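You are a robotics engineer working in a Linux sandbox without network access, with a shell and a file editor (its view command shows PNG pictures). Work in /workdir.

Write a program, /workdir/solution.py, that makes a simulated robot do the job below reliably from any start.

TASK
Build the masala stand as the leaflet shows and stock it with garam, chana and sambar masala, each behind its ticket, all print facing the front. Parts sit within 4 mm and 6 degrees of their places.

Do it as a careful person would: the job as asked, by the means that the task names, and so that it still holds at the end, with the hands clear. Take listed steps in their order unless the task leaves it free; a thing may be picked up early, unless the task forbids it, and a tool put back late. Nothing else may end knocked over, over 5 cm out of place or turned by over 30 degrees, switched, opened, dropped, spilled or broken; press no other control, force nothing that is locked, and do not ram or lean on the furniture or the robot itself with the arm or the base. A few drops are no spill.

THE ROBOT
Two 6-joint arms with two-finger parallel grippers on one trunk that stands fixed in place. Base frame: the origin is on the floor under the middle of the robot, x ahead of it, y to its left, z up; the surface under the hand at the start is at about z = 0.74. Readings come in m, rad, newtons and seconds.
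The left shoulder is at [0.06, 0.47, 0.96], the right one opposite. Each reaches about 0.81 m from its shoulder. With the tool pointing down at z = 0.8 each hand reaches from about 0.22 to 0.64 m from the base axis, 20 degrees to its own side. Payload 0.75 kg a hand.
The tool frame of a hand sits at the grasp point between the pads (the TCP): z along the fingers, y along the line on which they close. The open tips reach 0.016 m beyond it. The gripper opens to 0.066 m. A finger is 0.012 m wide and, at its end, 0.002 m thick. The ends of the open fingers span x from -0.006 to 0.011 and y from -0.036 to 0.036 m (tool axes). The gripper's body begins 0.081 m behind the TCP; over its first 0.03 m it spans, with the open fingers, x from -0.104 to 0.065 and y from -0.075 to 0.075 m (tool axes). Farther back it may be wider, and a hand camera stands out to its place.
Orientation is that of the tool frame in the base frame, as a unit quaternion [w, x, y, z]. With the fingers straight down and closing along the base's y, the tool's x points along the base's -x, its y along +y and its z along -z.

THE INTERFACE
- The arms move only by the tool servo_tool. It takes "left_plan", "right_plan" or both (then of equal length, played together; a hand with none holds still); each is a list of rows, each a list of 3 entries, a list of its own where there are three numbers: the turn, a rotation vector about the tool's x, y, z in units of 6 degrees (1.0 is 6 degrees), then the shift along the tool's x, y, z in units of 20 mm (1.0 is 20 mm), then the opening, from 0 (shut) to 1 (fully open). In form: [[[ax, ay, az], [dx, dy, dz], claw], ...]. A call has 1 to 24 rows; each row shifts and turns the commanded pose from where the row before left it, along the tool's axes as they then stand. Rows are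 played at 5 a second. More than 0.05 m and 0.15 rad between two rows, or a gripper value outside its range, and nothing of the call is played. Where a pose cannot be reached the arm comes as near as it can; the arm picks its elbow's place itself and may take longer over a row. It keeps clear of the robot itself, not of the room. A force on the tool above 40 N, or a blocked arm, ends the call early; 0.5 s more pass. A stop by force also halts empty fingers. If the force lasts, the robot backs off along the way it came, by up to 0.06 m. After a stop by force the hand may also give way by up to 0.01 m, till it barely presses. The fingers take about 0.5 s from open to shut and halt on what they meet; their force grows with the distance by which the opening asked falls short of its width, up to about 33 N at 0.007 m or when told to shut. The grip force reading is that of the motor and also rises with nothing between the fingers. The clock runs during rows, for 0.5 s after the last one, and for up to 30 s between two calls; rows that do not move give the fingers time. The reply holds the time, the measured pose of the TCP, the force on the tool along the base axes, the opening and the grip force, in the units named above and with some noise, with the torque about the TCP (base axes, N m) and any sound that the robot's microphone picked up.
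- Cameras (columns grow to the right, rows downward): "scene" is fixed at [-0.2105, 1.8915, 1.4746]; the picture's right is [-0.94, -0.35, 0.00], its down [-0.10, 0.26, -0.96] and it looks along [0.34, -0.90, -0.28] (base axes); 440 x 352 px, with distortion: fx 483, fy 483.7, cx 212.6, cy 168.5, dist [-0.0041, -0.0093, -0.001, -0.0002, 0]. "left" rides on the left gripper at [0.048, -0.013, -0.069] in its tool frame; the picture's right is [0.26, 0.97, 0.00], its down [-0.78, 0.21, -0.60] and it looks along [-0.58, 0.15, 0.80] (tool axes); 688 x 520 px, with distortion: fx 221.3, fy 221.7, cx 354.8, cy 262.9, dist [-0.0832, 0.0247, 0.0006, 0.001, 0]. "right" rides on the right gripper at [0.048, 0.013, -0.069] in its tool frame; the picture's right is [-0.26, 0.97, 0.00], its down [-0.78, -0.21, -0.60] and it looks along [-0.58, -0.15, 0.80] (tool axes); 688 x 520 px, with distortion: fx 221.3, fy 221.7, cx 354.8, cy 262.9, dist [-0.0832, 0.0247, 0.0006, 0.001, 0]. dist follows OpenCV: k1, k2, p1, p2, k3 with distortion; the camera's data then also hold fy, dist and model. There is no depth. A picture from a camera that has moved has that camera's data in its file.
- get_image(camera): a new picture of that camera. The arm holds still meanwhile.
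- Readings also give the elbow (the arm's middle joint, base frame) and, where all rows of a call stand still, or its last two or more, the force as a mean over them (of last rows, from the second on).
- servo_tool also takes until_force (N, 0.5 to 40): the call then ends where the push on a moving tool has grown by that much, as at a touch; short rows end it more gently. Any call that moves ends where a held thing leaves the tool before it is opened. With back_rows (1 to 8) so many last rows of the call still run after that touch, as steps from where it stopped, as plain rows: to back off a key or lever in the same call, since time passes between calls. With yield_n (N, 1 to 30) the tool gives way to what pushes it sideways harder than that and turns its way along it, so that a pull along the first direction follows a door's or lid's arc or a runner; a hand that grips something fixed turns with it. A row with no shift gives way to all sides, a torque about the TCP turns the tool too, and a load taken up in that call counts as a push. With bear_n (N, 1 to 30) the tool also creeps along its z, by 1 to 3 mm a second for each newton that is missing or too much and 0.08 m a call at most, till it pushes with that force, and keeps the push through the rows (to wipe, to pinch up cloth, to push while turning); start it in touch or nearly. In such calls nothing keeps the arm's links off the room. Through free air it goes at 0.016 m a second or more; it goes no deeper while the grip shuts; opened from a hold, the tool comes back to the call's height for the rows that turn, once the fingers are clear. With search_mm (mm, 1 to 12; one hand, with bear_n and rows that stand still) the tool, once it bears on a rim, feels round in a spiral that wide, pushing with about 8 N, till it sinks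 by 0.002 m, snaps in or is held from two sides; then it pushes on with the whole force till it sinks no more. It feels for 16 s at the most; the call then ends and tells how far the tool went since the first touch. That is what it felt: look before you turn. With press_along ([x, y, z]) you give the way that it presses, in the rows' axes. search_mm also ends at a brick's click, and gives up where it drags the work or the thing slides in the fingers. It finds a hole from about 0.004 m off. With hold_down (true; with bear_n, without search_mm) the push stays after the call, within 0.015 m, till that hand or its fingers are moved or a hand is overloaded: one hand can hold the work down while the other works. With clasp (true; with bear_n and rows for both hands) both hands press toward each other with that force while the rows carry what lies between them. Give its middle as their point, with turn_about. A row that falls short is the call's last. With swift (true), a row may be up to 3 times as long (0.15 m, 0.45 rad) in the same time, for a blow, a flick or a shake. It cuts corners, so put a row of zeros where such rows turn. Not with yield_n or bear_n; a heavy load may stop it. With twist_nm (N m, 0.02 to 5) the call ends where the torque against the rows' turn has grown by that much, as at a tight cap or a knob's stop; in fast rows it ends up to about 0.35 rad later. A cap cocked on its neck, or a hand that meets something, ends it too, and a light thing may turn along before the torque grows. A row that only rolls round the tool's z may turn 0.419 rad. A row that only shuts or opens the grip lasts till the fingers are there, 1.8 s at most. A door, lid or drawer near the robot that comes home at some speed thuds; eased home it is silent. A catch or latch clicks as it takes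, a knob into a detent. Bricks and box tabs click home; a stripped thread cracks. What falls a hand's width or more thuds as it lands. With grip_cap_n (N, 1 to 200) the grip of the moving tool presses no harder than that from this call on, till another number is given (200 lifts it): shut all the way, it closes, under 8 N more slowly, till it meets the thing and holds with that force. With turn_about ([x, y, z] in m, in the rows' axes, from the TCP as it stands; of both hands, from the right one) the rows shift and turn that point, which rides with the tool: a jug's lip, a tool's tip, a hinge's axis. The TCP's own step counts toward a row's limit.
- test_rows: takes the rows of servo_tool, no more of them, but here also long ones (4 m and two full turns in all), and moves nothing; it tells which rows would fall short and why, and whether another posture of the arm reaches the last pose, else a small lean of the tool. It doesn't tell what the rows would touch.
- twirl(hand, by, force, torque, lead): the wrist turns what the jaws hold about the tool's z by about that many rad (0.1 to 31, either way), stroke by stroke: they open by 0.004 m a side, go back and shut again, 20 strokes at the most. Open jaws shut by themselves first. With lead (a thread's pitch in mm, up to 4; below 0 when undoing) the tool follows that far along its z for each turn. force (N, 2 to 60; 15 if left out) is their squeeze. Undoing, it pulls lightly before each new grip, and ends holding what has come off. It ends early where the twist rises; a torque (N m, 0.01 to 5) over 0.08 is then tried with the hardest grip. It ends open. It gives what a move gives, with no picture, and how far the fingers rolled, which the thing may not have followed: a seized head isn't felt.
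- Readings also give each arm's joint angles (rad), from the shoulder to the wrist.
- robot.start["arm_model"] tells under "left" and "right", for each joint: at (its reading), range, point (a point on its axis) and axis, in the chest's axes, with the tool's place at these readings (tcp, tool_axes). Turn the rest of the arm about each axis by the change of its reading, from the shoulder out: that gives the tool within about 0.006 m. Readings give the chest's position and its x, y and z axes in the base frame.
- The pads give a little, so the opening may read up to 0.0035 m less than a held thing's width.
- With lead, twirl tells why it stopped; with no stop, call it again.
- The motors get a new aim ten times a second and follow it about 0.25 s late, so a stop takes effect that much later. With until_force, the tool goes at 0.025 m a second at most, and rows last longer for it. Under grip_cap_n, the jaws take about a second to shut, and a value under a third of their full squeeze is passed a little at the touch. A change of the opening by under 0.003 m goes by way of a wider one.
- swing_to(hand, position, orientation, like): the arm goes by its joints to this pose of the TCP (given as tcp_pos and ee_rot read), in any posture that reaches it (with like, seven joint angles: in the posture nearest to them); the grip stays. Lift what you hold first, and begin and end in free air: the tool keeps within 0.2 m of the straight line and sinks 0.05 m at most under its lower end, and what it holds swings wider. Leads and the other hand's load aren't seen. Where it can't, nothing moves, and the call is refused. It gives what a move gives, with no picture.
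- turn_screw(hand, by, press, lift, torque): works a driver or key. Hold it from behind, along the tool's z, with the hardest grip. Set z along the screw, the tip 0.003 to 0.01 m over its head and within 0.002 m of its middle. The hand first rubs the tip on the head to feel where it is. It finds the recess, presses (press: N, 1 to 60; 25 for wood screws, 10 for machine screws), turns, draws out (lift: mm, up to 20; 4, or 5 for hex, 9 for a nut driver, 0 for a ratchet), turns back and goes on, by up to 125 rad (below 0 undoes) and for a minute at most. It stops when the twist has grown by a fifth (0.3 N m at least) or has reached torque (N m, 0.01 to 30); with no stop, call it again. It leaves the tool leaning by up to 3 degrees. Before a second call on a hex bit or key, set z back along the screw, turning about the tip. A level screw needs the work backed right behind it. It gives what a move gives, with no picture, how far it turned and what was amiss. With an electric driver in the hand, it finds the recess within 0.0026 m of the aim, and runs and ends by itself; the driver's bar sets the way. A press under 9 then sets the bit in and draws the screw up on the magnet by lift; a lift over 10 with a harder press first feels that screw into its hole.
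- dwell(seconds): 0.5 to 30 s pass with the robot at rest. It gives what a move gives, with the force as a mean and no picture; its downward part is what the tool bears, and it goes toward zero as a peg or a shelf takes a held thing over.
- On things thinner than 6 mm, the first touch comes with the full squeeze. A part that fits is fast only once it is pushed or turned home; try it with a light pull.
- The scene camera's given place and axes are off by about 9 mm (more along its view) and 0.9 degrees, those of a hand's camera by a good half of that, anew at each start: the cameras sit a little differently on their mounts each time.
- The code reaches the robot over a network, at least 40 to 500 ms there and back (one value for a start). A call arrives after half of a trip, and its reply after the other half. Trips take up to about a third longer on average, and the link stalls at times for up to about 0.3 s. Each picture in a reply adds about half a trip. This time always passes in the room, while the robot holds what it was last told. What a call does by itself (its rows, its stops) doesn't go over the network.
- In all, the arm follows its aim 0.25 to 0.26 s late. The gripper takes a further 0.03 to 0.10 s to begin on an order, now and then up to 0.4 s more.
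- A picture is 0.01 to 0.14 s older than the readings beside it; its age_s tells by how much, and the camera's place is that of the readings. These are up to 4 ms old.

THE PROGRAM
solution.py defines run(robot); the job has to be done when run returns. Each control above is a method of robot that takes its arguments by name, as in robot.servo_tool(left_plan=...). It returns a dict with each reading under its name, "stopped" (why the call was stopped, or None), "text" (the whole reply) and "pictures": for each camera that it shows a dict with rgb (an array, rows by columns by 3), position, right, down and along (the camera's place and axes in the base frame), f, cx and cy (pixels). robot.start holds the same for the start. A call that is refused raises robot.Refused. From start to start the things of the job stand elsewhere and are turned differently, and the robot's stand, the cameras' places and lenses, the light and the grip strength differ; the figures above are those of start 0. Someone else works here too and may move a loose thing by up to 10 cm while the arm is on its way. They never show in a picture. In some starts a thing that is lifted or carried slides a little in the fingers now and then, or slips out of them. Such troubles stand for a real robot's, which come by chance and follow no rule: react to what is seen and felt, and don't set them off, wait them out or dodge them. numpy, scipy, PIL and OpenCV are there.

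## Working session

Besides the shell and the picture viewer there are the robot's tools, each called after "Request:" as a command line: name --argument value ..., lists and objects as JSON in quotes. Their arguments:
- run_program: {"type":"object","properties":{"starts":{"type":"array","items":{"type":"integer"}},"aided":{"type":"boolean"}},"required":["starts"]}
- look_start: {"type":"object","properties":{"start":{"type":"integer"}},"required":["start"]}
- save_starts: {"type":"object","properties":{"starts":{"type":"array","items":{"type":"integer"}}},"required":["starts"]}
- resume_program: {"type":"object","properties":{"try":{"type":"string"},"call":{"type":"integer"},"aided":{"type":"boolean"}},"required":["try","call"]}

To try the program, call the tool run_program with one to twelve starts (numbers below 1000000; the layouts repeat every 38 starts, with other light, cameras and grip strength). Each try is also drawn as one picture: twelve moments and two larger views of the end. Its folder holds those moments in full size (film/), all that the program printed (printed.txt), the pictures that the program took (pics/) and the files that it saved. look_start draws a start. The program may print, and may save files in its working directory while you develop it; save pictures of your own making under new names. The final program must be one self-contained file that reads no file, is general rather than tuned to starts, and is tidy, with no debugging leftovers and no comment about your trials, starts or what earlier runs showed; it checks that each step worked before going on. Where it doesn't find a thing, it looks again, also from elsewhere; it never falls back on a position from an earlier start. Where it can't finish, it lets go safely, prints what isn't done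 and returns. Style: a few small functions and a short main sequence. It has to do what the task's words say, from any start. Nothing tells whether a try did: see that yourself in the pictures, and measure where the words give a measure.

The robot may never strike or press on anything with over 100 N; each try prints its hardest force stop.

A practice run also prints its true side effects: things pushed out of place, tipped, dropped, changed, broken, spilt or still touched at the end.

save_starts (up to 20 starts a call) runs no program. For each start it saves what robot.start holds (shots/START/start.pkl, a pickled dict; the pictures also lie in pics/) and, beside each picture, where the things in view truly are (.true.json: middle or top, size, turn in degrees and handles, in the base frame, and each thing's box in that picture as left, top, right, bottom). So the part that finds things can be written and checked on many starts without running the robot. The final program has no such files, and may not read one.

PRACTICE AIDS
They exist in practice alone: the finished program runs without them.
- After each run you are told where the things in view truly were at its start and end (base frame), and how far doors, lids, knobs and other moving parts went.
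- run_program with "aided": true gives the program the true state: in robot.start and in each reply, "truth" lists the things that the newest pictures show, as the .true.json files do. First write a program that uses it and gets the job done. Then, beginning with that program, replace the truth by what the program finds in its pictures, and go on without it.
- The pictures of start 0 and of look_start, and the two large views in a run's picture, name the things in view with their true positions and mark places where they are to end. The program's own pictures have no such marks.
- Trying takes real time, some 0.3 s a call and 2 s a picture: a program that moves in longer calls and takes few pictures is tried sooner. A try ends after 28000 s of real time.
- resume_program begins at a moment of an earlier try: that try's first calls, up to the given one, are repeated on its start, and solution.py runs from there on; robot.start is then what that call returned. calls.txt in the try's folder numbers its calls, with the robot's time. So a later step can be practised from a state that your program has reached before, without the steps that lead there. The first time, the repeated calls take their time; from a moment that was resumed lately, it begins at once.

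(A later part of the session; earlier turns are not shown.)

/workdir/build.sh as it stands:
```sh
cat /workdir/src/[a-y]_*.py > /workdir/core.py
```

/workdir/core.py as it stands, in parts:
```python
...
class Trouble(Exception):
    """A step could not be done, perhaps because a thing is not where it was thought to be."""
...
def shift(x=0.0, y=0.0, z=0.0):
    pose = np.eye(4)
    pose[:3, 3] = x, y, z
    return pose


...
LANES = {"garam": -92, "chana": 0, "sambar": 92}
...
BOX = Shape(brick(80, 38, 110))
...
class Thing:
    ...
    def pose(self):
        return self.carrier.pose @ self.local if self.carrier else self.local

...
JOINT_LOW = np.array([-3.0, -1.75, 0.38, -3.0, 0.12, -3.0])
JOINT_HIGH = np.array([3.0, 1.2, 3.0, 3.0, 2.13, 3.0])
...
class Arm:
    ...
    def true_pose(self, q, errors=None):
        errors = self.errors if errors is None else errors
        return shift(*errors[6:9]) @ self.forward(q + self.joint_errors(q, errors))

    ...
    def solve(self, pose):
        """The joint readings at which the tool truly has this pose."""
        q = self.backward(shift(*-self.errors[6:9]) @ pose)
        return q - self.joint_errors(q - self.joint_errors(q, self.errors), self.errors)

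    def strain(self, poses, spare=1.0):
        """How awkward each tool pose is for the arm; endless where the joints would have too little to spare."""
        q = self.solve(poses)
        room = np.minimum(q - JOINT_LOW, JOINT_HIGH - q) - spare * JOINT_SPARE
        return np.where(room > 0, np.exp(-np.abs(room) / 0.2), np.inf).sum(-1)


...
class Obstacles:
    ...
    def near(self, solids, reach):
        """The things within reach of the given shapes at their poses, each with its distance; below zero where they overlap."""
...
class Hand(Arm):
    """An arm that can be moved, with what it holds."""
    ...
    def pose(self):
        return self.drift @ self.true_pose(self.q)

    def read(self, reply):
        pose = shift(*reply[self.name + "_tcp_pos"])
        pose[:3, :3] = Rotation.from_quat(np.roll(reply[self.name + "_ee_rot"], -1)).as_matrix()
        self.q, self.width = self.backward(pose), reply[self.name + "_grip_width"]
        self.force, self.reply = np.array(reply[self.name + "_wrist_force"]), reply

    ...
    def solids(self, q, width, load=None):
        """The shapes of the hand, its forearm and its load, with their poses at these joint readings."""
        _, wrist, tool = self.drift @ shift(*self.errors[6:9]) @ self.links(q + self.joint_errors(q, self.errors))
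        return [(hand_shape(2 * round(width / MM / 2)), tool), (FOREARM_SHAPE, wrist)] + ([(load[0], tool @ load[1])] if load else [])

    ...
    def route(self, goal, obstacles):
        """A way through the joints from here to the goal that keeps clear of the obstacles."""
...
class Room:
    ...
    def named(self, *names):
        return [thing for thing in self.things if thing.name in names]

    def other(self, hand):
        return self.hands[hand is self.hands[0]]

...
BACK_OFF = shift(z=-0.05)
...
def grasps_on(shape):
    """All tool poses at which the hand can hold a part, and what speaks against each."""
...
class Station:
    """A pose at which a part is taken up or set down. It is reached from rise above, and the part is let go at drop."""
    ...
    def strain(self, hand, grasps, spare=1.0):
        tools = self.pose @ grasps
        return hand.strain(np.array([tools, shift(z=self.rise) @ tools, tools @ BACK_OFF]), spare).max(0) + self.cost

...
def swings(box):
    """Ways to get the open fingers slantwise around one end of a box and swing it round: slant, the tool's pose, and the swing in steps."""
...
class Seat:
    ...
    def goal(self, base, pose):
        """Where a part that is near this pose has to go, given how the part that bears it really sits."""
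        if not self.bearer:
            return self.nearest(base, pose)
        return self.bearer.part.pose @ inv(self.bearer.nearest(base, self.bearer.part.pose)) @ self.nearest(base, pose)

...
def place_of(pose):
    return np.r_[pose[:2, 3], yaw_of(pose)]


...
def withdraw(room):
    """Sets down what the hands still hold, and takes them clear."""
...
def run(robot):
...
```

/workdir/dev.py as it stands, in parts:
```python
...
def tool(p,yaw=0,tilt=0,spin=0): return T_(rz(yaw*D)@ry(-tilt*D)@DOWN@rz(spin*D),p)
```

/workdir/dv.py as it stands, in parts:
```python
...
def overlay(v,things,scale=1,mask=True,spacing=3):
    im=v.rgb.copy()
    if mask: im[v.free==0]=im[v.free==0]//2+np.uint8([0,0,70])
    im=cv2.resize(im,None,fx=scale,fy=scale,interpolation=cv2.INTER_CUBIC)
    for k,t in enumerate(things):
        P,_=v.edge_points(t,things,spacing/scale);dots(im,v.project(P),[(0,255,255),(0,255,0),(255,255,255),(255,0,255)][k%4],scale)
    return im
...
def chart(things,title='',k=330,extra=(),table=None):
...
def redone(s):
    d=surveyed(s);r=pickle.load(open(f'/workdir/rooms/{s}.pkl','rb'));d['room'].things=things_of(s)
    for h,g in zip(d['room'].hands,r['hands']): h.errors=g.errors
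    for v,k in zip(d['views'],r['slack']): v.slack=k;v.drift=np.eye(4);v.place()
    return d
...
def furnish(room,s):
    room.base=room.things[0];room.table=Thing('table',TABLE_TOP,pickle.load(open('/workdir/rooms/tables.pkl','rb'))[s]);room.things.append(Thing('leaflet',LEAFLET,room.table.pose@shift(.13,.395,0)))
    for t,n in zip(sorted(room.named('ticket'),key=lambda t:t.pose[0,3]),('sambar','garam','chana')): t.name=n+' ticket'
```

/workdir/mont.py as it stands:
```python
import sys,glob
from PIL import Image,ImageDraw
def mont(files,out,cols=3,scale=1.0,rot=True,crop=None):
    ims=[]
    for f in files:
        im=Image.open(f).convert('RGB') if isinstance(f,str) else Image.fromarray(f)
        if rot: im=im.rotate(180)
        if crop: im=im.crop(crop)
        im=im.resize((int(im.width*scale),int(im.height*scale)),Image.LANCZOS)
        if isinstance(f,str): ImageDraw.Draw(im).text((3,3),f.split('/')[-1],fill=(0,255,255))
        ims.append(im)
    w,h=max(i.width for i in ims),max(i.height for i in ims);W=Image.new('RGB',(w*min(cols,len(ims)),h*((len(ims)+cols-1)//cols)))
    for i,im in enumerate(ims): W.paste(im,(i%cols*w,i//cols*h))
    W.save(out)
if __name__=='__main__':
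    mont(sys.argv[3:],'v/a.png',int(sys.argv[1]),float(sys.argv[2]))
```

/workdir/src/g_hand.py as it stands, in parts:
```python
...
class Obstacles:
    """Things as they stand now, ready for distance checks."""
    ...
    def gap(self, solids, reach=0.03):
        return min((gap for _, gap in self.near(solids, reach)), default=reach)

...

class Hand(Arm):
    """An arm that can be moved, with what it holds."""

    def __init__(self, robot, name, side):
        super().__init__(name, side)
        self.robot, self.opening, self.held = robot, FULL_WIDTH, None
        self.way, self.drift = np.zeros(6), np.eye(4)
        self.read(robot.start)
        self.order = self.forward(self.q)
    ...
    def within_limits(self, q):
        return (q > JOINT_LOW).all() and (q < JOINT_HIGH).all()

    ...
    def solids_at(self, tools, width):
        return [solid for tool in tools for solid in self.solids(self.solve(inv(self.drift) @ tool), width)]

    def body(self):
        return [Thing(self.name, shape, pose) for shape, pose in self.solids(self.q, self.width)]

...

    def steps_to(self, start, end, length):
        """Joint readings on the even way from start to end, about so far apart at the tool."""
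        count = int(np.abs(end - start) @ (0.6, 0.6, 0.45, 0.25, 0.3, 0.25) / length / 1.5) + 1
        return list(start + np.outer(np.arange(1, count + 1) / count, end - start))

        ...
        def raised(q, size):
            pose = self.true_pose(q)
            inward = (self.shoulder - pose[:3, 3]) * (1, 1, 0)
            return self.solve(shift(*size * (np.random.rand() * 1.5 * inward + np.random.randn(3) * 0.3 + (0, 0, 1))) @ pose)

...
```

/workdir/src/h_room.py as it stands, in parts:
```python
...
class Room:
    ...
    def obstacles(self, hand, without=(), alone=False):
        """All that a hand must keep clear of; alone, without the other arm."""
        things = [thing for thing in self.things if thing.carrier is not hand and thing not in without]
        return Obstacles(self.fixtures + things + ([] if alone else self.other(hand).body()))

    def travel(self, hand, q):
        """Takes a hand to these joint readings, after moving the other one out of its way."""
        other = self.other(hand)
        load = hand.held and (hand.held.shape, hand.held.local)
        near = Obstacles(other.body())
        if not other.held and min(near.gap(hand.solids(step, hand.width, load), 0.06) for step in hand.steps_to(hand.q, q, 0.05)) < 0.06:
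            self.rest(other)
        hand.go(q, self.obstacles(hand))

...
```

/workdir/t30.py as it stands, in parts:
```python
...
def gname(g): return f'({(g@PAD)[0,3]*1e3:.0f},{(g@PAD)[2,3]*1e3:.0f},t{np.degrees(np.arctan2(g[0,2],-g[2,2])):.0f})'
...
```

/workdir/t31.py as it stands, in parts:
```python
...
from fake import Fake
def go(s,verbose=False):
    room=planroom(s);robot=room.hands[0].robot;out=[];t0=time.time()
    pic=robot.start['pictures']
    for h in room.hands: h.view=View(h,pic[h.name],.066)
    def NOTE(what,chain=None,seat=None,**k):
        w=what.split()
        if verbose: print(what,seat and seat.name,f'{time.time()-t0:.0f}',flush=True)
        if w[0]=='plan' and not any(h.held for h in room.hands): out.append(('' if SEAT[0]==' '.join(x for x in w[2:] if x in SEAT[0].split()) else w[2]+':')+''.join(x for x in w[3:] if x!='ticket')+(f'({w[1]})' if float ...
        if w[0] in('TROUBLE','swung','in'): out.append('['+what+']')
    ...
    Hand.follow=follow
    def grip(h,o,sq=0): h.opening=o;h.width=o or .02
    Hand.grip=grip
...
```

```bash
    core.take=take
    core.check_seated=lambda room,seat,t:t.put(seat.goal(room.base,t.pose),room.base)
    try:
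        persist(room,place_base);build(room);withdraw(room)
    except Trouble as e: out.append('FAILED')
    print(s,*[k+(f'x{n}' if (n:=len(list(g)))>1 and k[0]=='[' else (' '+k)*(n-1)) for k,g in itertools.groupby(out)],f'{time.time()-t0:.0f}s',flush=True)
    return room
if __name__=='__main__':
    for s in sys.argv[1:]:
        try: go(int(s.strip('v')),'v' in s)
        except Exception: traceback.print_exc()
EOF
export OMP_NUM_THREADS=1; (timeout 550 python t31.py 1 2 3 5 > o1.txt 2>&1 &  timeout 550 python t31.py 11 13 17 20 > o2.txt 2>&1; wait); cat o1.txt o2.txt
```

```text
Traceback (most recent call last):
  File "/workdir/t31.py", line 40, in <module>
    try: go(int(s.strip('v')),'v' in s)
         ~~^^^^^^^^^^^^^^^^^^^^^^^^^^^^
  File "/workdir/t31.py", line 34, in go
    persist(room,place_base);build(room);withdraw(room)
    ~~~~~~~^^^^^^^^^^^^^^^^^
  File "/workdir/core.py", line 1819, in persist
    return step(room, *arguments)
  File "/workdir/core.py", line 1836, in place_base
    persist(room, park, thing, [(BASE, planar(*place)) for place in way[::-3]], way[-1])
    ~~~~~~~^^^^^^^^^^^^^^^^^^^^^^^^^^^^^^^^^^^^^^^^^^^^^^^^^^^^^^^^^^^^^^^^^^^^^^^^^^^^^
  File "/workdir/core.py", line 1819, in persist
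    return step(room, *arguments)
  File "/workdir/core.py", line 1691, in park
    stations = parking(room, thing, zones, place_of(room.base.pose) if place is None else place)
  File "/workdir/core.py", line 1454, in parking
    cost = plan(later, Thing(thing.name, thing.shape, spots[k]), goals).cost
           ~~~~^^^^^^^^^^^^^^^^^^^^^^^^^^^^^^^^^^^^^^^^^^^^^^^^^^^^^^^^
  File "/workdir/core.py", line 1236, in plan
    known[station, side, k] = station.access(room.hands[side], grasps[k], loose, 0.001 if held[k] else 0.003)
                              ~~~~~~~~~~~~~~^^^^^^^^^^^^^^^^^^^^^^^^^^^^^^^^^^^^^^^^^^^^^^^^^^^^^^^^^^^^^^^^^
  File "/workdir/core.py", line 1167, in access
    for spare, free, cost in OPENINGS[self.drop > 0:]:
                             ~~~~~~~~^^^^^^^^^^^^^^^^
TypeError: slice indices must be integers or None or have an __index__ method
Traceback (most recent call last):
  File "/workdir/t31.py", line 40, in <module>
    try: go(int(s.strip('v')),'v' in s)
         ~~^^^^^^^^^^^^^^^^^^^^^^^^^^^^
  File "/workdir/t31.py", line 34, in go
    persist(room,place_base);build(room);withdraw(room)
    ~~~~~~~^^^^^^^^^^^^^^^^^
  File "/workdir/core.py", line 1819, in persist
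    return step(room, *arguments)
  File "/workdir/core.py", line 1836, in place_base
    persist(room, park, thing, [(BASE, planar(*place)) for place in way[::-3]], way[-1])
    ~~~~~~~^^^^^^^^^^^^^^^^^^^^^^^^^^^^^^^^^^^^^^^^^^^^^^^^^^^^^^^^^^^^^^^^^^^^^^^^^^^^^
  File "/workdir/core.py", line 1819, in persist
    return step(room, *arguments)
  File "/workdir/core.py", line 1691, in park
    stations = parking(room, thing, zones, place_of(room.base.pose) if place is None else place)
  File "/workdir/core.py", line 1454, in parking
    cost = plan(later, Thing(thing.name, thing.shape, spots[k]), goals).cost
           ~~~~^^^^^^^^^^^^^^^^^^^^^^^^^^^^^^^^^^^^^^^^^^^^^^^^^^^^^^^^
  File "/workdir/core.py", line 1236, in plan
    known[station, side, k] = station.access(room.hands[side], grasps[k], loose, 0.001 if held[k] else 0.003)
                              ~~~~~~~~~~~~~~^^^^^^^^^^^^^^^^^^^^^^^^^^^^^^^^^^^^^^^^^^^^^^^^^^^^^^^^^^^^^^^^^
  File "/workdir/core.py", line 1167, in access
    for spare, free, cost in OPENINGS[self.drop > 0:]:
                             ~~~~~~~~^^^^^^^^^^^^^^^^
TypeError: slice indices must be integers or None or have an __index__ method
Traceback (most recent call last):
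  File "/workdir/t31.py", line 40, in <module>
    try: go(int(s.strip('v')),'v' in s)
         ~~^^^^^^^^^^^^^^^^^^^^^^^^^^^^
  File "/workdir/t31.py", line 34, in go
    persist(room,place_base);build(room);withdraw(room)
    ~~~~~~~^^^^^^^^^^^^^^^^^
  File "/workdir/core.py", line 1819, in persist
    return step(room, *arguments)
  File "/workdir/core.py", line 1836, in place_base
    persist(room, park, thing, [(BASE, planar(*place)) for place in way[::-3]], way[-1])
    ~~~~~~~^^^^^^^^^^^^^^^^^^^^^^^^^^^^^^^^^^^^^^^^^^^^^^^^^^^^^^^^^^^^^^^^^^^^^^^^^^^^^
  File "/workdir/core.py", line 1819, in persist
    return step(room, *arguments)
  File "/workdir/core.py", line 1691, in park
    stations = parking(room, thing, zones, place_of(room.base.pose) if place is None else place)
  File "/workdir/core.py", line 1454, in parking
    cost = plan(later, Thing(thing.name, thing.shape, spots[k]), goals).cost
           ~~~~^^^^^^^^^^^^^^^^^^^^^^^^^^^^^^^^^^^^^^^^^^^^^^^^^^^^^^^^
  File "/workdir/core.py", line 1236, in plan
    known[station, side, k] = station.access(room.hands[side], grasps[k], loose, 0.001 if held[k] else 0.003)
                              ~~~~~~~~~~~~~~^^^^^^^^^^^^^^^^^^^^^^^^^^^^^^^^^^^^^^^^^^^^^^^^^^^^^^^^^^^^^^^^^
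  File "/workdir/core.py", line 1167, in access
    for spare, free, cost in OPENINGS[self.drop > 0:]:
                             ~~~~~~~~^^^^^^^^^^^^^^^^
TypeError: slice indices must be integers or None or have an __index__ method
Traceback (most recent call last):
  File "/workdir/t31.py", line 40, in <module>
    try: go(int(s.strip('v')),'v' in s)
         ~~^^^^^^^^^^^^^^^^^^^^^^^^^^^^
  File "/workdir/t31.py", line 34, in go
    persist(room,place_base);build(room);withdraw(room)
    ~~~~~~~^^^^^^^^^^^^^^^^^
  File "/workdir/core.py", line 1819, in persist
    return step(room, *arguments)
  File "/workdir/core.py", line 1836, in place_base
    persist(room, park, thing, [(BASE, planar(*place)) for place in way[::-3]], way[-1])
    ~~~~~~~^^^^^^^^^^^^^^^^^^^^^^^^^^^^^^^^^^^^^^^^^^^^^^^^^^^^^^^^^^^^^^^^^^^^^^^^^^^^^
  File "/workdir/core.py", line 1819, in persist
    return step(room, *arguments)
  File "/workdir/core.py", line 1691, in park
    stations = parking(room, thing, zones, place_of(room.base.pose) if place is None else place)
  File "/workdir/core.py", line 1454, in parking
    cost = plan(later, Thing(thing.name, thing.shape, spots[k]), goals).cost
           ~~~~^^^^^^^^^^^^^^^^^^^^^^^^^^^^^^^^^^^^^^^^^^^^^^^^^^^^^^^^
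  File "/workdir/core.py", line 1236, in plan
    known[station, side, k] = station.access(room.hands[side], grasps[k], loose, 0.001 if held[k] else 0.003)
                              ~~~~~~~~~~~~~~^^^^^^^^^^^^^^^^^^^^^^^^^^^^^^^^^^^^^^^^^^^^^^^^^^^^^^^^^^^^^^^^^
  File "/workdir/core.py", line 1167, in access
    for spare, free, cost in OPENINGS[self.drop > 0:]:
                             ~~~~~~~~^^^^^^^^^^^^^^^^
TypeError: slice indices must be integers or None or have an __index__ method
Traceback (most recent call last):
  File "/workdir/t31.py", line 40, in <module>
    try: go(int(s.strip('v')),'v' in s)
         ~~^^^^^^^^^^^^^^^^^^^^^^^^^^^^
  File "/workdir/t31.py", line 34, in go
    persist(room,place_base);build(room);withdraw(room)
    ~~~~~~~^^^^^^^^^^^^^^^^^
  File "/workdir/core.py", line 1819, in persist
    return step(room, *arguments)
  File "/workdir/core.py", line 1836, in place_base
    persist(room, park, thing, [(BASE, planar(*place)) for place in way[::-3]], way[-1])
    ~~~~~~~^^^^^^^^^^^^^^^^^^^^^^^^^^^^^^^^^^^^^^^^^^^^^^^^^^^^^^^^^^^^^^^^^^^^^^^^^^^^^
  File "/workdir/core.py", line 1819, in persist
    return step(room, *arguments)
  File "/workdir/core.py", line 1691, in park
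    stations = parking(room, thing, zones, place_of(room.base.pose) if place is None else place)
  File "/workdir/core.py", line 1454, in parking
    cost = plan(later, Thing(thing.name, thing.shape, spots[k]), goals).cost
           ~~~~^^^^^^^^^^^^^^^^^^^^^^^^^^^^^^^^^^^^^^^^^^^^^^^^^^^^^^^^
  File "/workdir/core.py", line 1236, in plan
    known[station, side, k] = station.access(room.hands[side], grasps[k], loose, 0.001 if held[k] else 0.003)
                              ~~~~~~~~~~~~~~^^^^^^^^^^^^^^^^^^^^^^^^^^^^^^^^^^^^^^^^^^^^^^^^^^^^^^^^^^^^^^^^^
  File "/workdir/core.py", line 1167, in access
    for spare, free, cost in OPENINGS[self.drop > 0:]:
                             ~~~~~~~~^^^^^^^^^^^^^^^^
TypeError: slice indices must be integers or None or have an __index__ method
Traceback (most recent call last):
  File "/workdir/t31.py", line 40, in <module>
    try: go(int(s.strip('v')),'v' in s)
         ~~^^^^^^^^^^^^^^^^^^^^^^^^^^^^
  File "/workdir/t31.py", line 34, in go
    persist(room,place_base);build(room);withdraw(room)
    ~~~~~~~^^^^^^^^^^^^^^^^^
  File "/workdir/core.py", line 1819, in persist
    return step(room, *arguments)
  File "/workdir/core.py", line 1836, in place_base
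    persist(room, park, thing, [(BASE, planar(*place)) for place in way[::-3]], way[-1])
    ~~~~~~~^^^^^^^^^^^^^^^^^^^^^^^^^^^^^^^^^^^^^^^^^^^^^^^^^^^^^^^^^^^^^^^^^^^^^^^^^^^^^
  File "/workdir/core.py", line 1819, in persist
    return step(room, *arguments)
  File "/workdir/core.py", line 1691, in park
    stations = parking(room, thing, zones, place_of(room.base.pose) if place is None else place)
  File "/workdir/core.py", line 1454, in parking
    cost = plan(later, Thing(thing.name, thing.shape, spots[k]), goals).cost
           ~~~~^^^^^^^^^^^^^^^^^^^^^^^^^^^^^^^^^^^^^^^^^^^^^^^^^^^^^^^^
  File "/workdir/core.py", line 1236, in plan
    known[station, side, k] = station.access(room.hands[side], grasps[k], loose, 0.001 if held[k] else 0.003)
                              ~~~~~~~~~~~~~~^^^^^^^^^^^^^^^^^^^^^^^^^^^^^^^^^^^^^^^^^^^^^^^^^^^^^^^^^^^^^^^^^
  File "/workdir/core.py", line 1167, in access
    for spare, free, cost in OPENINGS[self.drop > 0:]:
                             ~~~~~~~~^^^^^^^^^^^^^^^^
TypeError: slice indices must be integers or None or have an __index__ method
Traceback (most recent call last):
  File "/workdir/t31.py", line 40, in <module>
    try: go(int(s.strip('v')),'v' in s)
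         ~~^^^^^^^^^^^^^^^^^^^^^^^^^^^^
  File "/workdir/t31.py", line 34, in go
    persist(room,place_base);build(room);withdraw(room)
    ~~~~~~~^^^^^^^^^^^^^^^^^
  File "/workdir/core.py", line 1819, in persist
    return step(room, *arguments)
  File "/workdir/core.py", line 1836, in place_base
    persist(room, park, thing, [(BASE, planar(*place)) for place in way[::-3]], way[-1])
    ~~~~~~~^^^^^^^^^^^^^^^^^^^^^^^^^^^^^^^^^^^^^^^^^^^^^^^^^^^^^^^^^^^^^^^^^^^^^^^^^^^^^
  File "/workdir/core.py", line 1819, in persist
    return step(room, *arguments)
  File "/workdir/core.py", line 1691, in park
    stations = parking(room, thing, zones, place_of(room.base.pose) if place is None else place)
  File "/workdir/core.py", line 1454, in parking
    cost = plan(later, Thing(thing.name, thing.shape, spots[k]), goals).cost
           ~~~~^^^^^^^^^^^^^^^^^^^^^^^^^^^^^^^^^^^^^^^^^^^^^^^^^^^^^^^^
  File "/workdir/core.py", line 1236, in plan
    known[station, side, k] = station.access(room.hands[side], grasps[k], loose, 0.001 if held[k] else 0.003)
                              ~~~~~~~~~~~~~~^^^^^^^^^^^^^^^^^^^^^^^^^^^^^^^^^^^^^^^^^^^^^^^^^^^^^^^^^^^^^^^^^
  File "/workdir/core.py", line 1167, in access
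    for spare, free, cost in OPENINGS[self.drop > 0:]:
                             ~~~~~~~~^^^^^^^^^^^^^^^^
TypeError: slice indices must be integers or None or have an __index__ method
Traceback (most recent call last):
  File "/workdir/t31.py", line 40, in <module>
    try: go(int(s.strip('v')),'v' in s)
         ~~^^^^^^^^^^^^^^^^^^^^^^^^^^^^
  File "/workdir/t31.py", line 34, in go
    persist(room,place_base);build(room);withdraw(room)
    ~~~~~~~^^^^^^^^^^^^^^^^^
  File "/workdir/core.py", line 1819, in persist
    return step(room, *arguments)
  File "/workdir/core.py", line 1836, in place_base
    persist(room, park, thing, [(BASE, planar(*place)) for place in way[::-3]], way[-1])
    ~~~~~~~^^^^^^^^^^^^^^^^^^^^^^^^^^^^^^^^^^^^^^^^^^^^^^^^^^^^^^^^^^^^^^^^^^^^^^^^^^^^^
  File "/workdir/core.py", line 1819, in persist
    return step(room, *arguments)
  File "/workdir/core.py", line 1691, in park
    stations = parking(room, thing, zones, place_of(room.base.pose) if place is None else place)
  File "/workdir/core.py", line 1454, in parking
    cost = plan(later, Thing(thing.name, thing.shape, spots[k]), goals).cost
           ~~~~^^^^^^^^^^^^^^^^^^^^^^^^^^^^^^^^^^^^^^^^^^^^^^^^^^^^^^^^
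  File "/workdir/core.py", line 1236, in plan
    known[station, side, k] = station.access(room.hands[side], grasps[k], loose, 0.001 if held[k] else 0.003)
                              ~~~~~~~~~~~~~~^^^^^^^^^^^^^^^^^^^^^^^^^^^^^^^^^^^^^^^^^^^^^^^^^^^^^^^^^^^^^^^^^
  File "/workdir/core.py", line 1167, in access
    for spare, free, cost in OPENINGS[self.drop > 0:]:
                             ~~~~~~~~^^^^^^^^^^^^^^^^
TypeError: slice indices must be integers or None or have an __index__ method
```

```bash
cd /workdir && sed -i 's/OPENINGS\[self.drop > 0:\]/OPENINGS[1:] if self.drop else OPENINGS/' src/i_plan.py && sed -i 's/except Exception: traceback.print_exc()/except Exception: traceback.print_exc(limit=-2);break/' t31.py && sh build.sh
export OMP_NUM_THREADS=1; (timeout 550 python t31.py 1 2 3 5 > o1.txt 2>&1 &  timeout 550 python t31.py 11 13 17 20 > o2.txt 2>&1; wait); cat o1.txt o2.txt | cut -c1-400 | head -40
```

```text
1 0.721 l r 0.575 0.567 |D r r r rl |R r |S r w0.39 r w0.39 r w0.61 l l l l l l w0.97 lrl(12.7) [TROUBLE the right hand finds no clear way]x5 FAILED 23s
2 0.685 l r l 0.555 |D r rl rl rl |R rl |S r w0.61 r w0.67 [TROUBLE the left hand finds no clear way] w0.67 rl w0.73 l l w0.79 l l l w1.09 l w0.95 l (inf) [swung] lrl(12.2) w1.09 rl w0.88 |P r w0.60 rl w0.04 |S l 32s
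3 0.687 r l 0.547 |D r r r r |R l |G r [TROUBLE the right hand finds no clear way] r w0.66 r w1.00 r w1.10 r lr l lr lr lr (inf) [swung] r lr lr |P r w0.55 r w0.17 |S r 31s
5 0.734 l r 0.566 |D r r rl rl |R r |S r w0.45 r w0.47 r w0.73 l l w0.99 l l l rl lr lrl(12.9) (inf) [swung] l w0.85 |P r w0.66 rl w0.13 |S l 24s
11 0.715 r r [TROUBLE the right hand finds no clear way]x6 0.715 [TROUBLE the right hand finds no clear way]x6 0.715 [TROUBLE the right hand finds no clear way]x6 0.715 [TROUBLE the right hand finds no clear way]x6 0.715 [TROUBLE the right hand finds no clear way]x6 FAILED 307s
13 0.675 l r 0.555 |D r r r rl |R r |C r w0.94 r w0.46 r w0.69 l l l l l l w0.82 l (inf) [swung] lr [TROUBLE the right hand finds no clear way]x5 FAILED 20s
17 0.754 r l 0.581 |D rlr(13.0) rlr(12.8) rl [TROUBLE the right hand finds no clear way]x2 r |R l |G rl!garam(16.1) garam:l rl w0.92 rlrl(17.3) w0.74 rl l l l r l l lr (inf) [swung] lr l [TROUBLE the left hand finds no clear way] |P r w0.25 r w1.13 |S r 49s
20 0.815 r r [TROUBLE the right hand finds no clear way]x6 0.815 [TROUBLE the right hand finds no clear way] 0.555 |D r r r r |R r |G r w0.58 r w0.86 r w1.08 lr r l lr lr lr (inf) [swung] rlr(12.2) (inf) [TROUBLE no way is found to bring the chana] (inf) [TROUBLE no way is found to bring the chana] (inf) [TROUBLE no way is found to bring the chana] (inf) [TROUBLE no way is found to bring the chana
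```

```bash
cd /workdir && python - <<'EOF'
s=open('t31.py').read()
s=s.replace("    def grip(h,o,sq=0)","""    def route(h,goal,obs):
        try: return ROUTE(h,goal,obs)
        except Trouble:
            load=h.held and (h.held.shape,h.held.local)
            nr=lambda q:{t.name:round(g*1e3) for t,g in sorted(obs.near(h.solids(q,h.width,load),.025),key=lambda x:-x[1])}
            if len(SEEN)<3: SEEN.append(1);print('  noway',SEAT[0],[f.name for f in traceback.extract_stack()[-6:-1]],h.name,h.held and h.held.name,(h.pose[:3,3]).round(2).tolist(),h.q.round(2).tolist(),nr(h.q),'->',h.true_pose(goal)[:3,3].round(2).tolist(),goal.round(2).tolist(),nr(goal),'other',room.other(h).pose[:3,3].round(2).tolist(),flush=True)
            if STOP: raise KeyError
            raise
    Hand.route=route;SEEN=[]
    def grip(h,o,sq=0)""")
s=s.replace("def go(s","ROUTE=Hand.route;STOP='stop' in sys.argv\ndef go(s").replace("    except Trouble as e: out","    except (Trouble,KeyError) as e: out").replace("for s in sys.argv[1:]:","for s in [a for a in sys.argv[1:] if a!='stop']:")
open('t31.py','w').write(s)
EOF
export OMP_NUM_THREADS=1; (timeout 550 python t31.py stop 1 2 3 > o1.txt 2>&1 &  timeout 550 python t31.py stop 11 13 17 20 > o2.txt 2>&1; wait); cat o1.txt o2.txt | cut -c1-400 | head -40
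```

```text
  noway sambar ['fill', 'bring', 'hand_over', 'travel', 'go'] right None [0.3, -0.58, 1.15] [-0.45, -0.27, 1.56, 0.02, 1.88, -0.33] {} -> [0.33, 0.0, 1.11] [1.36, 0.63, 1.51, -2.1, 1.72, -0.89] {'mast': 17} other [0.37, -0.0, 1.19]
1 0.721 l r 0.575 0.567 |D r r r rl |R r |S r w0.39 r w0.39 r w0.61 l l l l l l w0.97 lrl(12.7) FAILED 21s
2 0.685 l r l 0.555 |D r rl rl rl |R rl |S r w0.61 r w0.67 rl w0.73 l l w0.79 l l l w1.09 l w0.95 l (inf) [swung] lrl(12.2) w1.09 rl w0.88 |P r w0.60 rl w0.04 |S l 30s
3 0.687 r l 0.547 |D r r r r |R l |G r w0.66 r w1.14 r w1.10 r lr l lr lr lr (inf) [swung] r lr lr |P r w0.55 r w0.17 |S r 30s
  noway  ['park', 'set_down', 'carry', 'travel', 'go'] right rail [0.33, -0.02, 0.81] [0.95, 0.61, 1.59, 0.37, 0.64, -0.83] {} -> [0.68, -0.38, 0.84] [0.04, 1.02, 0.68, 0.36, 1.23, -1.08] {'divider': 24} other [0.3, 0.58, 1.15]
11 0.715 r r FAILED 14s
  noway chana ['persist', 'fill', 'carry', 'travel', 'go'] right chana [0.3, -0.15, 1.09] [0.98, 0.18, 1.23, -0.09, 1.78, 2.09] {} -> [0.43, 0.06, 1.0] [0.83, 0.86, 0.53, 0.43, 1.34, -0.74] {'garam': 20, 'chana': 20, 'sambar': 12} other [0.3, 0.58, 1.15]
13 0.675 l r 0.555 |D r r r rl |R r |C r w0.94 r w0.46 r w0.69 l l l l l l w0.82 l (inf) [swung] lr FAILED 18s
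  noway divider ['fill', 'carry', 'travel', 'rest', 'go'] right None [0.29, 0.07, 1.09] [1.32, 0.46, 0.97, -0.51, 1.27, -2.29] {'divider': 18, 'left': 15} -> [0.3, -0.58, 1.15] [-0.44, -0.28, 1.56, 0.01, 1.89, -0.44] {} other [0.43, 0.15, 1.12]
17 0.754 r l 0.581 |D rlr(13.0) rlr(12.8) rl FAILED 28s
  noway  ['persist', 'place_base', 'pull', 'travel', 'go'] right None [0.63, -0.64, 0.81] [-0.32, 0.98, 0.83, 0.13, 1.22, -0.95] {'post rack': 24, 'post': 6} -> [0.57, -0.3, 0.88] [0.33, 0.74, 1.04, -0.01, 1.36, -1.31] {} other [0.3, 0.58, 1.15]
20 0.815 r r FAILED 11s
```

```bash
cd /workdir && python - <<'EOF'
p='src/g_hand.py'
s=open(p).read()
a=s.index('    def steps_to(');b=s.index('    def go(')
s=s[:a]+'''    def raised(self, q, size):
        """Joint readings at random about so far above these, and toward the shoulder."""
        pose = self.true_pose(q)
        inward = (self.shoulder - pose[:3, 3]) * (1, 1, 0)
        return self.solve(shift(*size * (np.random.rand() * 2 * inward + np.random.randn(3) * 0.35 + (0, 0, 0.8))) @ pose)

    def route(self, goal, obstacles):
        """A way through the joints from here to the goal that keeps clear of the obstacles. Ways are grown from both ends till two meet."""
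        load = self.held and (self.held.shape, self.held.local)
        ends, care = np.array([self.q, goal]), 1
        gaps = np.array([obstacles.gap(self.solids(q, self.width, load)) for q in ends])

        def clear(start, end):
            margin = lambda q: min(0.01 + 0.015 * care, *(gaps - 0.002 + 0.09 * care * apart(q, ends)))
            return all(obstacles.clear(self.solids(q, self.width, load), margin(q)) for q in np.random.permutation(steps_to(start, end, 0.015)))

        ways = [[self.q]], [[goal]]
        for attempt in range(1500):
            care, side = np.clip(1.3 - attempt / 700, 0, 1), attempt % 2
            way = ways[side][int(len(ways[side]) * np.random.rand() ** 2)]
            part, size = np.random.rand(2) ** 2 * min(attempt / 20, 1) * (0.5, 0.25)
            stop = self.raised(way[-1] + part * (ends[1 - side] - way[-1]), size) if attempt else self.q
            if not attempt or self.within_limits(stop) and clear(way[-1], stop):
                ways[side].append(way + [stop])
                other = min(ways[1 - side], key=lambda other: apart(other[-1], stop) * np.random.uniform(1, 2))
                if clear(stop, other[-1]):
                    return straightened((way + [stop] + other[::-1])[::1 - 2 * side], clear)
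        raise Trouble(f"the {self.name} hand finds no clear way")

'''+s[b:]
s=s.replace('''class Hand(Arm):''','''def apart(start, end):
    """Roughly how far the hand travels between two sets of joint readings."""
    return np.abs(end - start) @ (0.6, 0.6, 0.45, 0.25, 0.3, 0.25)


def steps_to(start, end, length):
    """Joint readings on the even way from start to end, about so far apart at the tool."""
    count = int(apart(start, end) / length / 1.5) + 1
    return list(start + np.outer(np.arange(1, count + 1) / count, end - start))


def straightened(stops, clear):
    """Joint readings along a way, without the stops that can be skipped and with a pause at the others."""
    last = next(k for k in range(len(stops) - 1, 0, -1) if k == 1 or clear(stops[0], stops[k]))
    return steps_to(stops[0], stops[last], 0.04) + ([stops[last]] + straightened(stops[last:], clear) if stops[last + 1:] else [])


class Hand(Arm):''')
open(p,'w').write(s)
p='src/h_room.py'
s=open(p).read()
s=s.replace('''        near = Obstacles(other.body())
        if not other.held and min(near.gap(hand.solids(step, hand.width, load), 0.06) for step in hand.steps_to(hand.q, q, 0.05)) < 0.06:
''','''        sweep = [solid for step in steps_to(hand.q, q, 0.05) for solid in hand.solids(step, hand.width, load)]
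        if not other.held and not Obstacles(other.body()).clear(sweep, 0.06):
''')
open(p,'w').write(s)
s=open('t31.py').read()
s=s.replace("        try: return ROUTE(h,goal,obs)\n","""        try:
            t=time.time();r=ROUTE(h,goal,obs)
            if time.time()-t>2.5: out.append(f'<{time.time()-t:.0f}s,{len(r)}>')
            return r
""")
open('t31.py','w').write(s)
EOF
sh build.sh; export OMP_NUM_THREADS=1; (timeout 570 python t31.py stop 1 2 3 5 23 27 30 34 36 > o1.txt 2>&1 &  timeout 570 python t31.py stop 11 13 17 20 0 4 6 14 > o2.txt 2>&1; wait); cat o1.txt o2.txt | sed -E 's/ w[01]\.[0-9]+//g' | cut -c1-400 | head -40
```

```text
1 0.721 l r 0.575 0.567 |D r r r rl |R r |S r r r l l l l l l lrl(12.7) l rl |P r rl |S l 31s
2 0.685 l r l 0.555 |D r rl rl rl |R rl |S r r rl l l l l l l l (inf) [swung] lrl(12.2) rl |P r rl |S l 33s
3 0.687 r l 0.547 |D r r r r |R l |G r r r r lr l lr lr lr (inf) [swung] r lr lr |P r r |S r 33s
5 0.734 l r 0.566 |D r r rl rl |R r |S r r r l l l l l rl lr lrl(12.9) (inf) [swung] l |P r rl |S l 26s
23 0.701 l r 0.555 |D r rl rl rl |R rl |S r l l l l l l l l lr l rl |P r rl |S l 27s
27 0.733 l r 0.559 |D rlr rl rl rl |R rl |G rl rl rl l l l l l l rl l l |P r r |S l 32s
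30 0.691 r l 0.553 |D r rl r r |R l |G r r r l l l r l l l l lr |P r r |S r 27s
34 0.720 l r 0.567 |D rlr(12.2) rl rl rl |R rl |G rl rl rl l l l l l l r l l |P r r |S l 31s
  noway sambar ['persist', 'fill', 'carry', 'travel', 'go'] left sambar [0.65, 0.26, 0.88] [-0.53, 0.86, 0.94, 0.7, 1.08, -1.36] {} -> [0.4, -0.13, 0.97] [-0.96, 0.95, 0.49, -0.43, 1.12, 0.69] {'sambar': 20, 'chana': 12, 'divider': 10} other [0.3, -0.58, 1.15]
36 0.701 r r 0.577 l 0.567 |D r r r r |R r |G r r r l l l l l (inf) [swung] lr FAILED 22s
11 0.715 r r 0.582 0.574 l 0.565 |D r rl r rl |R rlrl(20.9) |C r r rl l r l l l l (inf) [swung] l l l |P r r |S r 41s
13 0.675 l r 0.555 |D r r r rl |R r |C r r r l l l l l l l (inf) [swung] lr rl |P r rl |S l 28s
17 0.754 r l 0.581 |D rlr(13.0) rlr(12.8) rl r |R l |G rl!garam(16.1) garam:l rl rlrl(17.3) rl l l l r l l lr (inf) [swung] lr l |P r r |S r 51s
20 0.815 r r 0.555 |D r r r r |R r |G r r r lr r l lr lr lr (inf) [swung] rlr(12.2) (inf) [TROUBLE no way is found to bring the chana] (inf) [TROUBLE no way is found to bring the chana] (inf) [TROUBLE no way is found to bring the chana] (inf) [TROUBLE no way is found to bring the chana] (inf) [TROUBLE no way is found to bring the chana] FAILED 33s
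0 0.721 r l l 0.554 |D r r rl r |R l |G r r r l l l l l lr r l lr |P r r |S r 26s
4 0.692 l r 0.554 |D r r r rl |R r |S r r r l l l l l l lr lrl rl |P r rl |S l 25s
6 0.683 r l 0.548 |D r r r r |R l |G r r r l l l l l l rl lr lr |P r r |S r 25s
14 0.759 l r 0.554 |D rl rl r r |R r |S l r r l l l l l l l (inf) [swung] l rl |P rl r |S l 27s
```

```bash
cd /workdir && python - <<'EOF'
p='src/g_hand.py'
s=open(p).read()
s=s.replace('''        return self.solve(shift(*size * (np.random.rand() * 2 * inward + np.random.randn(3) * 0.35 + (0, 0, 0.8))) @ pose)
''','''        q = self.solve(shift(*size * (np.random.rand() * 2 * inward + np.random.randn(3) * 0.35 + (0, 0, 0.8))) @ pose)
        return (q + size * np.random.randn(6) * (0, 0, 0, 1, 1.5, 0)).clip(JOINT_LOW + 0.03, JOINT_HIGH - 0.03)
''')
s=s.replace("if not attempt or self.within_limits(stop) and clear(way[-1], stop):","if not attempt or clear(way[-1], stop):")
open(p,'w').write(s)
EOF
sh build.sh; cat > t32.py <<'EOF'
from t31 import *
import collections
from t30 import gname
s=int(sys.argv[1]);room=go(s)
mont([chart(room.things,s,k=700,extra=[room.table])],'v/a.png',1,1,False)
for t in room.named(*LANES):
  if not t.carrier:
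    print(t.name,place_of(t.pose).round(3).tolist())
    G,own=grasps_on(BOX);st=Station(room,t,t.pose)
    for h in room.hands:
        ks=np.flatnonzero(np.isfinite(st.strain(h,G)))
        for k in ks[:30]: print(h.name,gname(G[k]),{o.name:round(g*1e3) for o,g in st.obstacles.near(h.solids_at([t.pose@G[k],t.pose@G[k]@BACK_OFF],.05),.003)})
        c=collections.Counter()
        for cost,tool,moves in swings(t):
            tools=np.array([tool@BACK_OFF,*(moves@tool),moves[-1]@tool@BACK_OFF])
            if np.isfinite(h.strain(tools,.3).max()): c[str(sorted({o.name for o,g in st.obstacles.near(h.solids_at(tools,.066)+[(BOX,shift(z=.01)@p) for p in moves@t.pose],.004)}))]+=1
        print(h.name,c)
EOF
export OMP_NUM_THREADS=1; (timeout 570 python t31.py stop 36 7 8 9 10 12 15 16 18 19 21 22 > o1.txt 2>&1 & (timeout 100 python t32.py 20; timeout 450 python t31.py stop 24 25 26 28 29 31 32 33 35 37) > o2.txt 2>&1; wait); cat o1.txt o2.txt | sed -E 's/ w[01]\.[0-9]+//g' | cut -c1-400 | head -60
```

```text
36 0.701 r r 0.577 l 0.567 |D r r r r |R r |G r r r l l l l l (inf) [swung] lr r l (inf) [TROUBLE no way is found to bring the sambar] (inf) [TROUBLE no way is found to bring the sambar] (inf) [TROUBLE no way is found to bring the sambar] (inf) [TROUBLE no way is found to bring the sambar] (inf) [TROUBLE no way is found to bring the sambar] FAILED 25s
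7 0.677 l r 0.550 |D r r r r |R r |S r r r l l l l l l l l rl |P rl r |S l 21s
8 0.792 l r 0.551 |D rl r r r |R r |S r r r l l l l l l l l rl |P rl r |S l 20s
9 0.738 r l(27.8) r 0.548 |D rlr r r r |R l |G r r r r l l r l r lr (inf) [swung] lr lr |P r r |S r 74s
10 0.685 r l 0.560 |D r r rl r |R l |C r r r l l l l l l r lrl lr |P r r |S r 24s
12 0.688 l r 0.557 |D r r rl rl |R r |S r r l l l l l l l lr lrl(13.8) rl |P r rl |S l 28s
15 0.690 r l 0.556 |D r r rl r |R l |C r r r l l l l l lr lrl(13.2) r lr |P r r |S r 23s
16 0.703 r l 0.555 |D r r r r |R l |G r r r l l l l l l l r (inf) [swung] lr |P r r |S r 23s
18 0.718 r l 0.556 |D rlr r r r |R l |G r r r lr l l lr lr lr rlr (inf) [swung] lr lr |P r r |S r 30s
19 0.663 l r 0.551 |D r r rl rl |R r |S r r r l l l l l l l l rl |P r rl |S l 23s
21 0.695 r l 0.552 |D r r rl r |R l |C r r r l l l l l l r l lr |P r r |S r 29s
22 0.679 l r 0.556 |D r r rl rl |R r |S r r r!garam garam:r r l l l l l l l l rl |P r rl |S l 26s
20 0.815 r r 0.555 |D r r r r |R r |G r r r lr r l lr lr lr (inf) [swung] rlr(12.2) (inf) [TROUBLE no way is found to bring the chana] (inf) [TROUBLE no way is found to bring the chana] (inf) [TROUBLE no way is found to bring the chana] (inf) [TROUBLE no way is found to bring the chana] (inf) [TROUBLE no way is found to bring the chana] FAILED 32s
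chana [0.648, -0.062, 2.905]
left Counter()
right Counter({"['chana', 'garam']": 34, "['base', 'chana', 'chana ticket', 'divider', 'garam', 'garam ticket', 'other', 'rail', 'sambar', 'sambar ticket']": 7, "['base', 'chana', 'chana ticket', 'divider', 'garam', 'rail', 'sambar', 'sambar ticket']": 7, "['chana', 'chana ticket', 'divider', 'garam', 'garam ticket', 'sambar']": 6, "['chana', 'garam', 'sambar']": 5, "['chana', 'chana ticket', 'div
sambar [0.653, 0.03, 1.827]
left Counter({"['other']": 34, '[]': 5, "['other', 'table']": 1})
right Counter()
24 0.685 r l 0.554 |D r r r r |R l |G r r r r l l l l lr l lrl(12.6) lr |P r r |S r 28s
25 0.746 r r 0.562 |D rlr(12.6) r r r |R r |G r r r r l l lr lr lr rlr(12.8) lr (inf) [swung] lr |P r r |S r 29s
26 0.728 l r 0.532 |D rl rl r r |R rl |S l r r l l l l l l l l rl |P rl r |S l 26s
28 0.731 r l 0.575 |D rlr rl r r |R l |G rl rl r l l l r l l lr lr lr |P r r |S r 27s
29 0.711 l r 0.552 |D r r r rl |R r |S r r r l l l l l r l l (inf) [swung] l |P r rl |S l 22s
31 0.765 r l 0.554 |D rlr(12.1) r r r |R l |G r r r r l l lr lr l lr lr lr |P r r |S r 26s
32 0.700 l r 0.544 |D r r rl rl |R r |S r r r l l l l l l l l rl |P r rl |S l 20s
33 0.699 l r 0.559 |D r r r rl |R r |C r r r l l l l l l l l rl |P r rl |S l 23s
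35 0.687 l r 0.548 |D r rl rl rl |R r |S r l l l l l l l l l l rl |P r rl |S l 26s
37 0.669 l r 0.555 |D r r rl rl |R r |S r r r l l l l l l l l rl |P r rl |S l 21s
```

```bash
cd /workdir && export OMP_NUM_THREADS=1; timeout 100 python t32.py 36 | cut -c1-600 | tail -4; python - <<'EOF'
from dv import *
d=redone(36);room=d['room'];furnish(room,36)
V=[v for v in d['views'] if v.arm.name=='left']
t=[t for t in room.named('sambar') if t.pose[0,3]>.72][0]
V=sorted(V,key=lambda v:np.linalg.norm(v.camera[:3,3]-t.pose[:3,3]))[:2]
mont([overlay(v,room.things,1.3,False,6) for v in V],'v/a.png',2,1,True)
EOF
```

```text
36 0.701 r r 0.577 l 0.567 |D r r r r |R r |G r w0.66 r w0.74 r w0.25 l l l l l (inf) [swung] lr r l (inf) [TROUBLE no way is found to bring the sambar] (inf) [TROUBLE no way is found to bring the sambar] (inf) [TROUBLE no way is found to bring the sambar] (inf) [TROUBLE no way is found to bring the sambar] (inf) [TROUBLE no way is found to bring the sambar] FAILED 25s
sambar [0.734, 0.117, -1.634]
left Counter({"['base', 'garam', 'other']": 1, "['garam']": 1, "['leaflet', 'other']": 1, "['leaflet']": 1})
right Counter()
```

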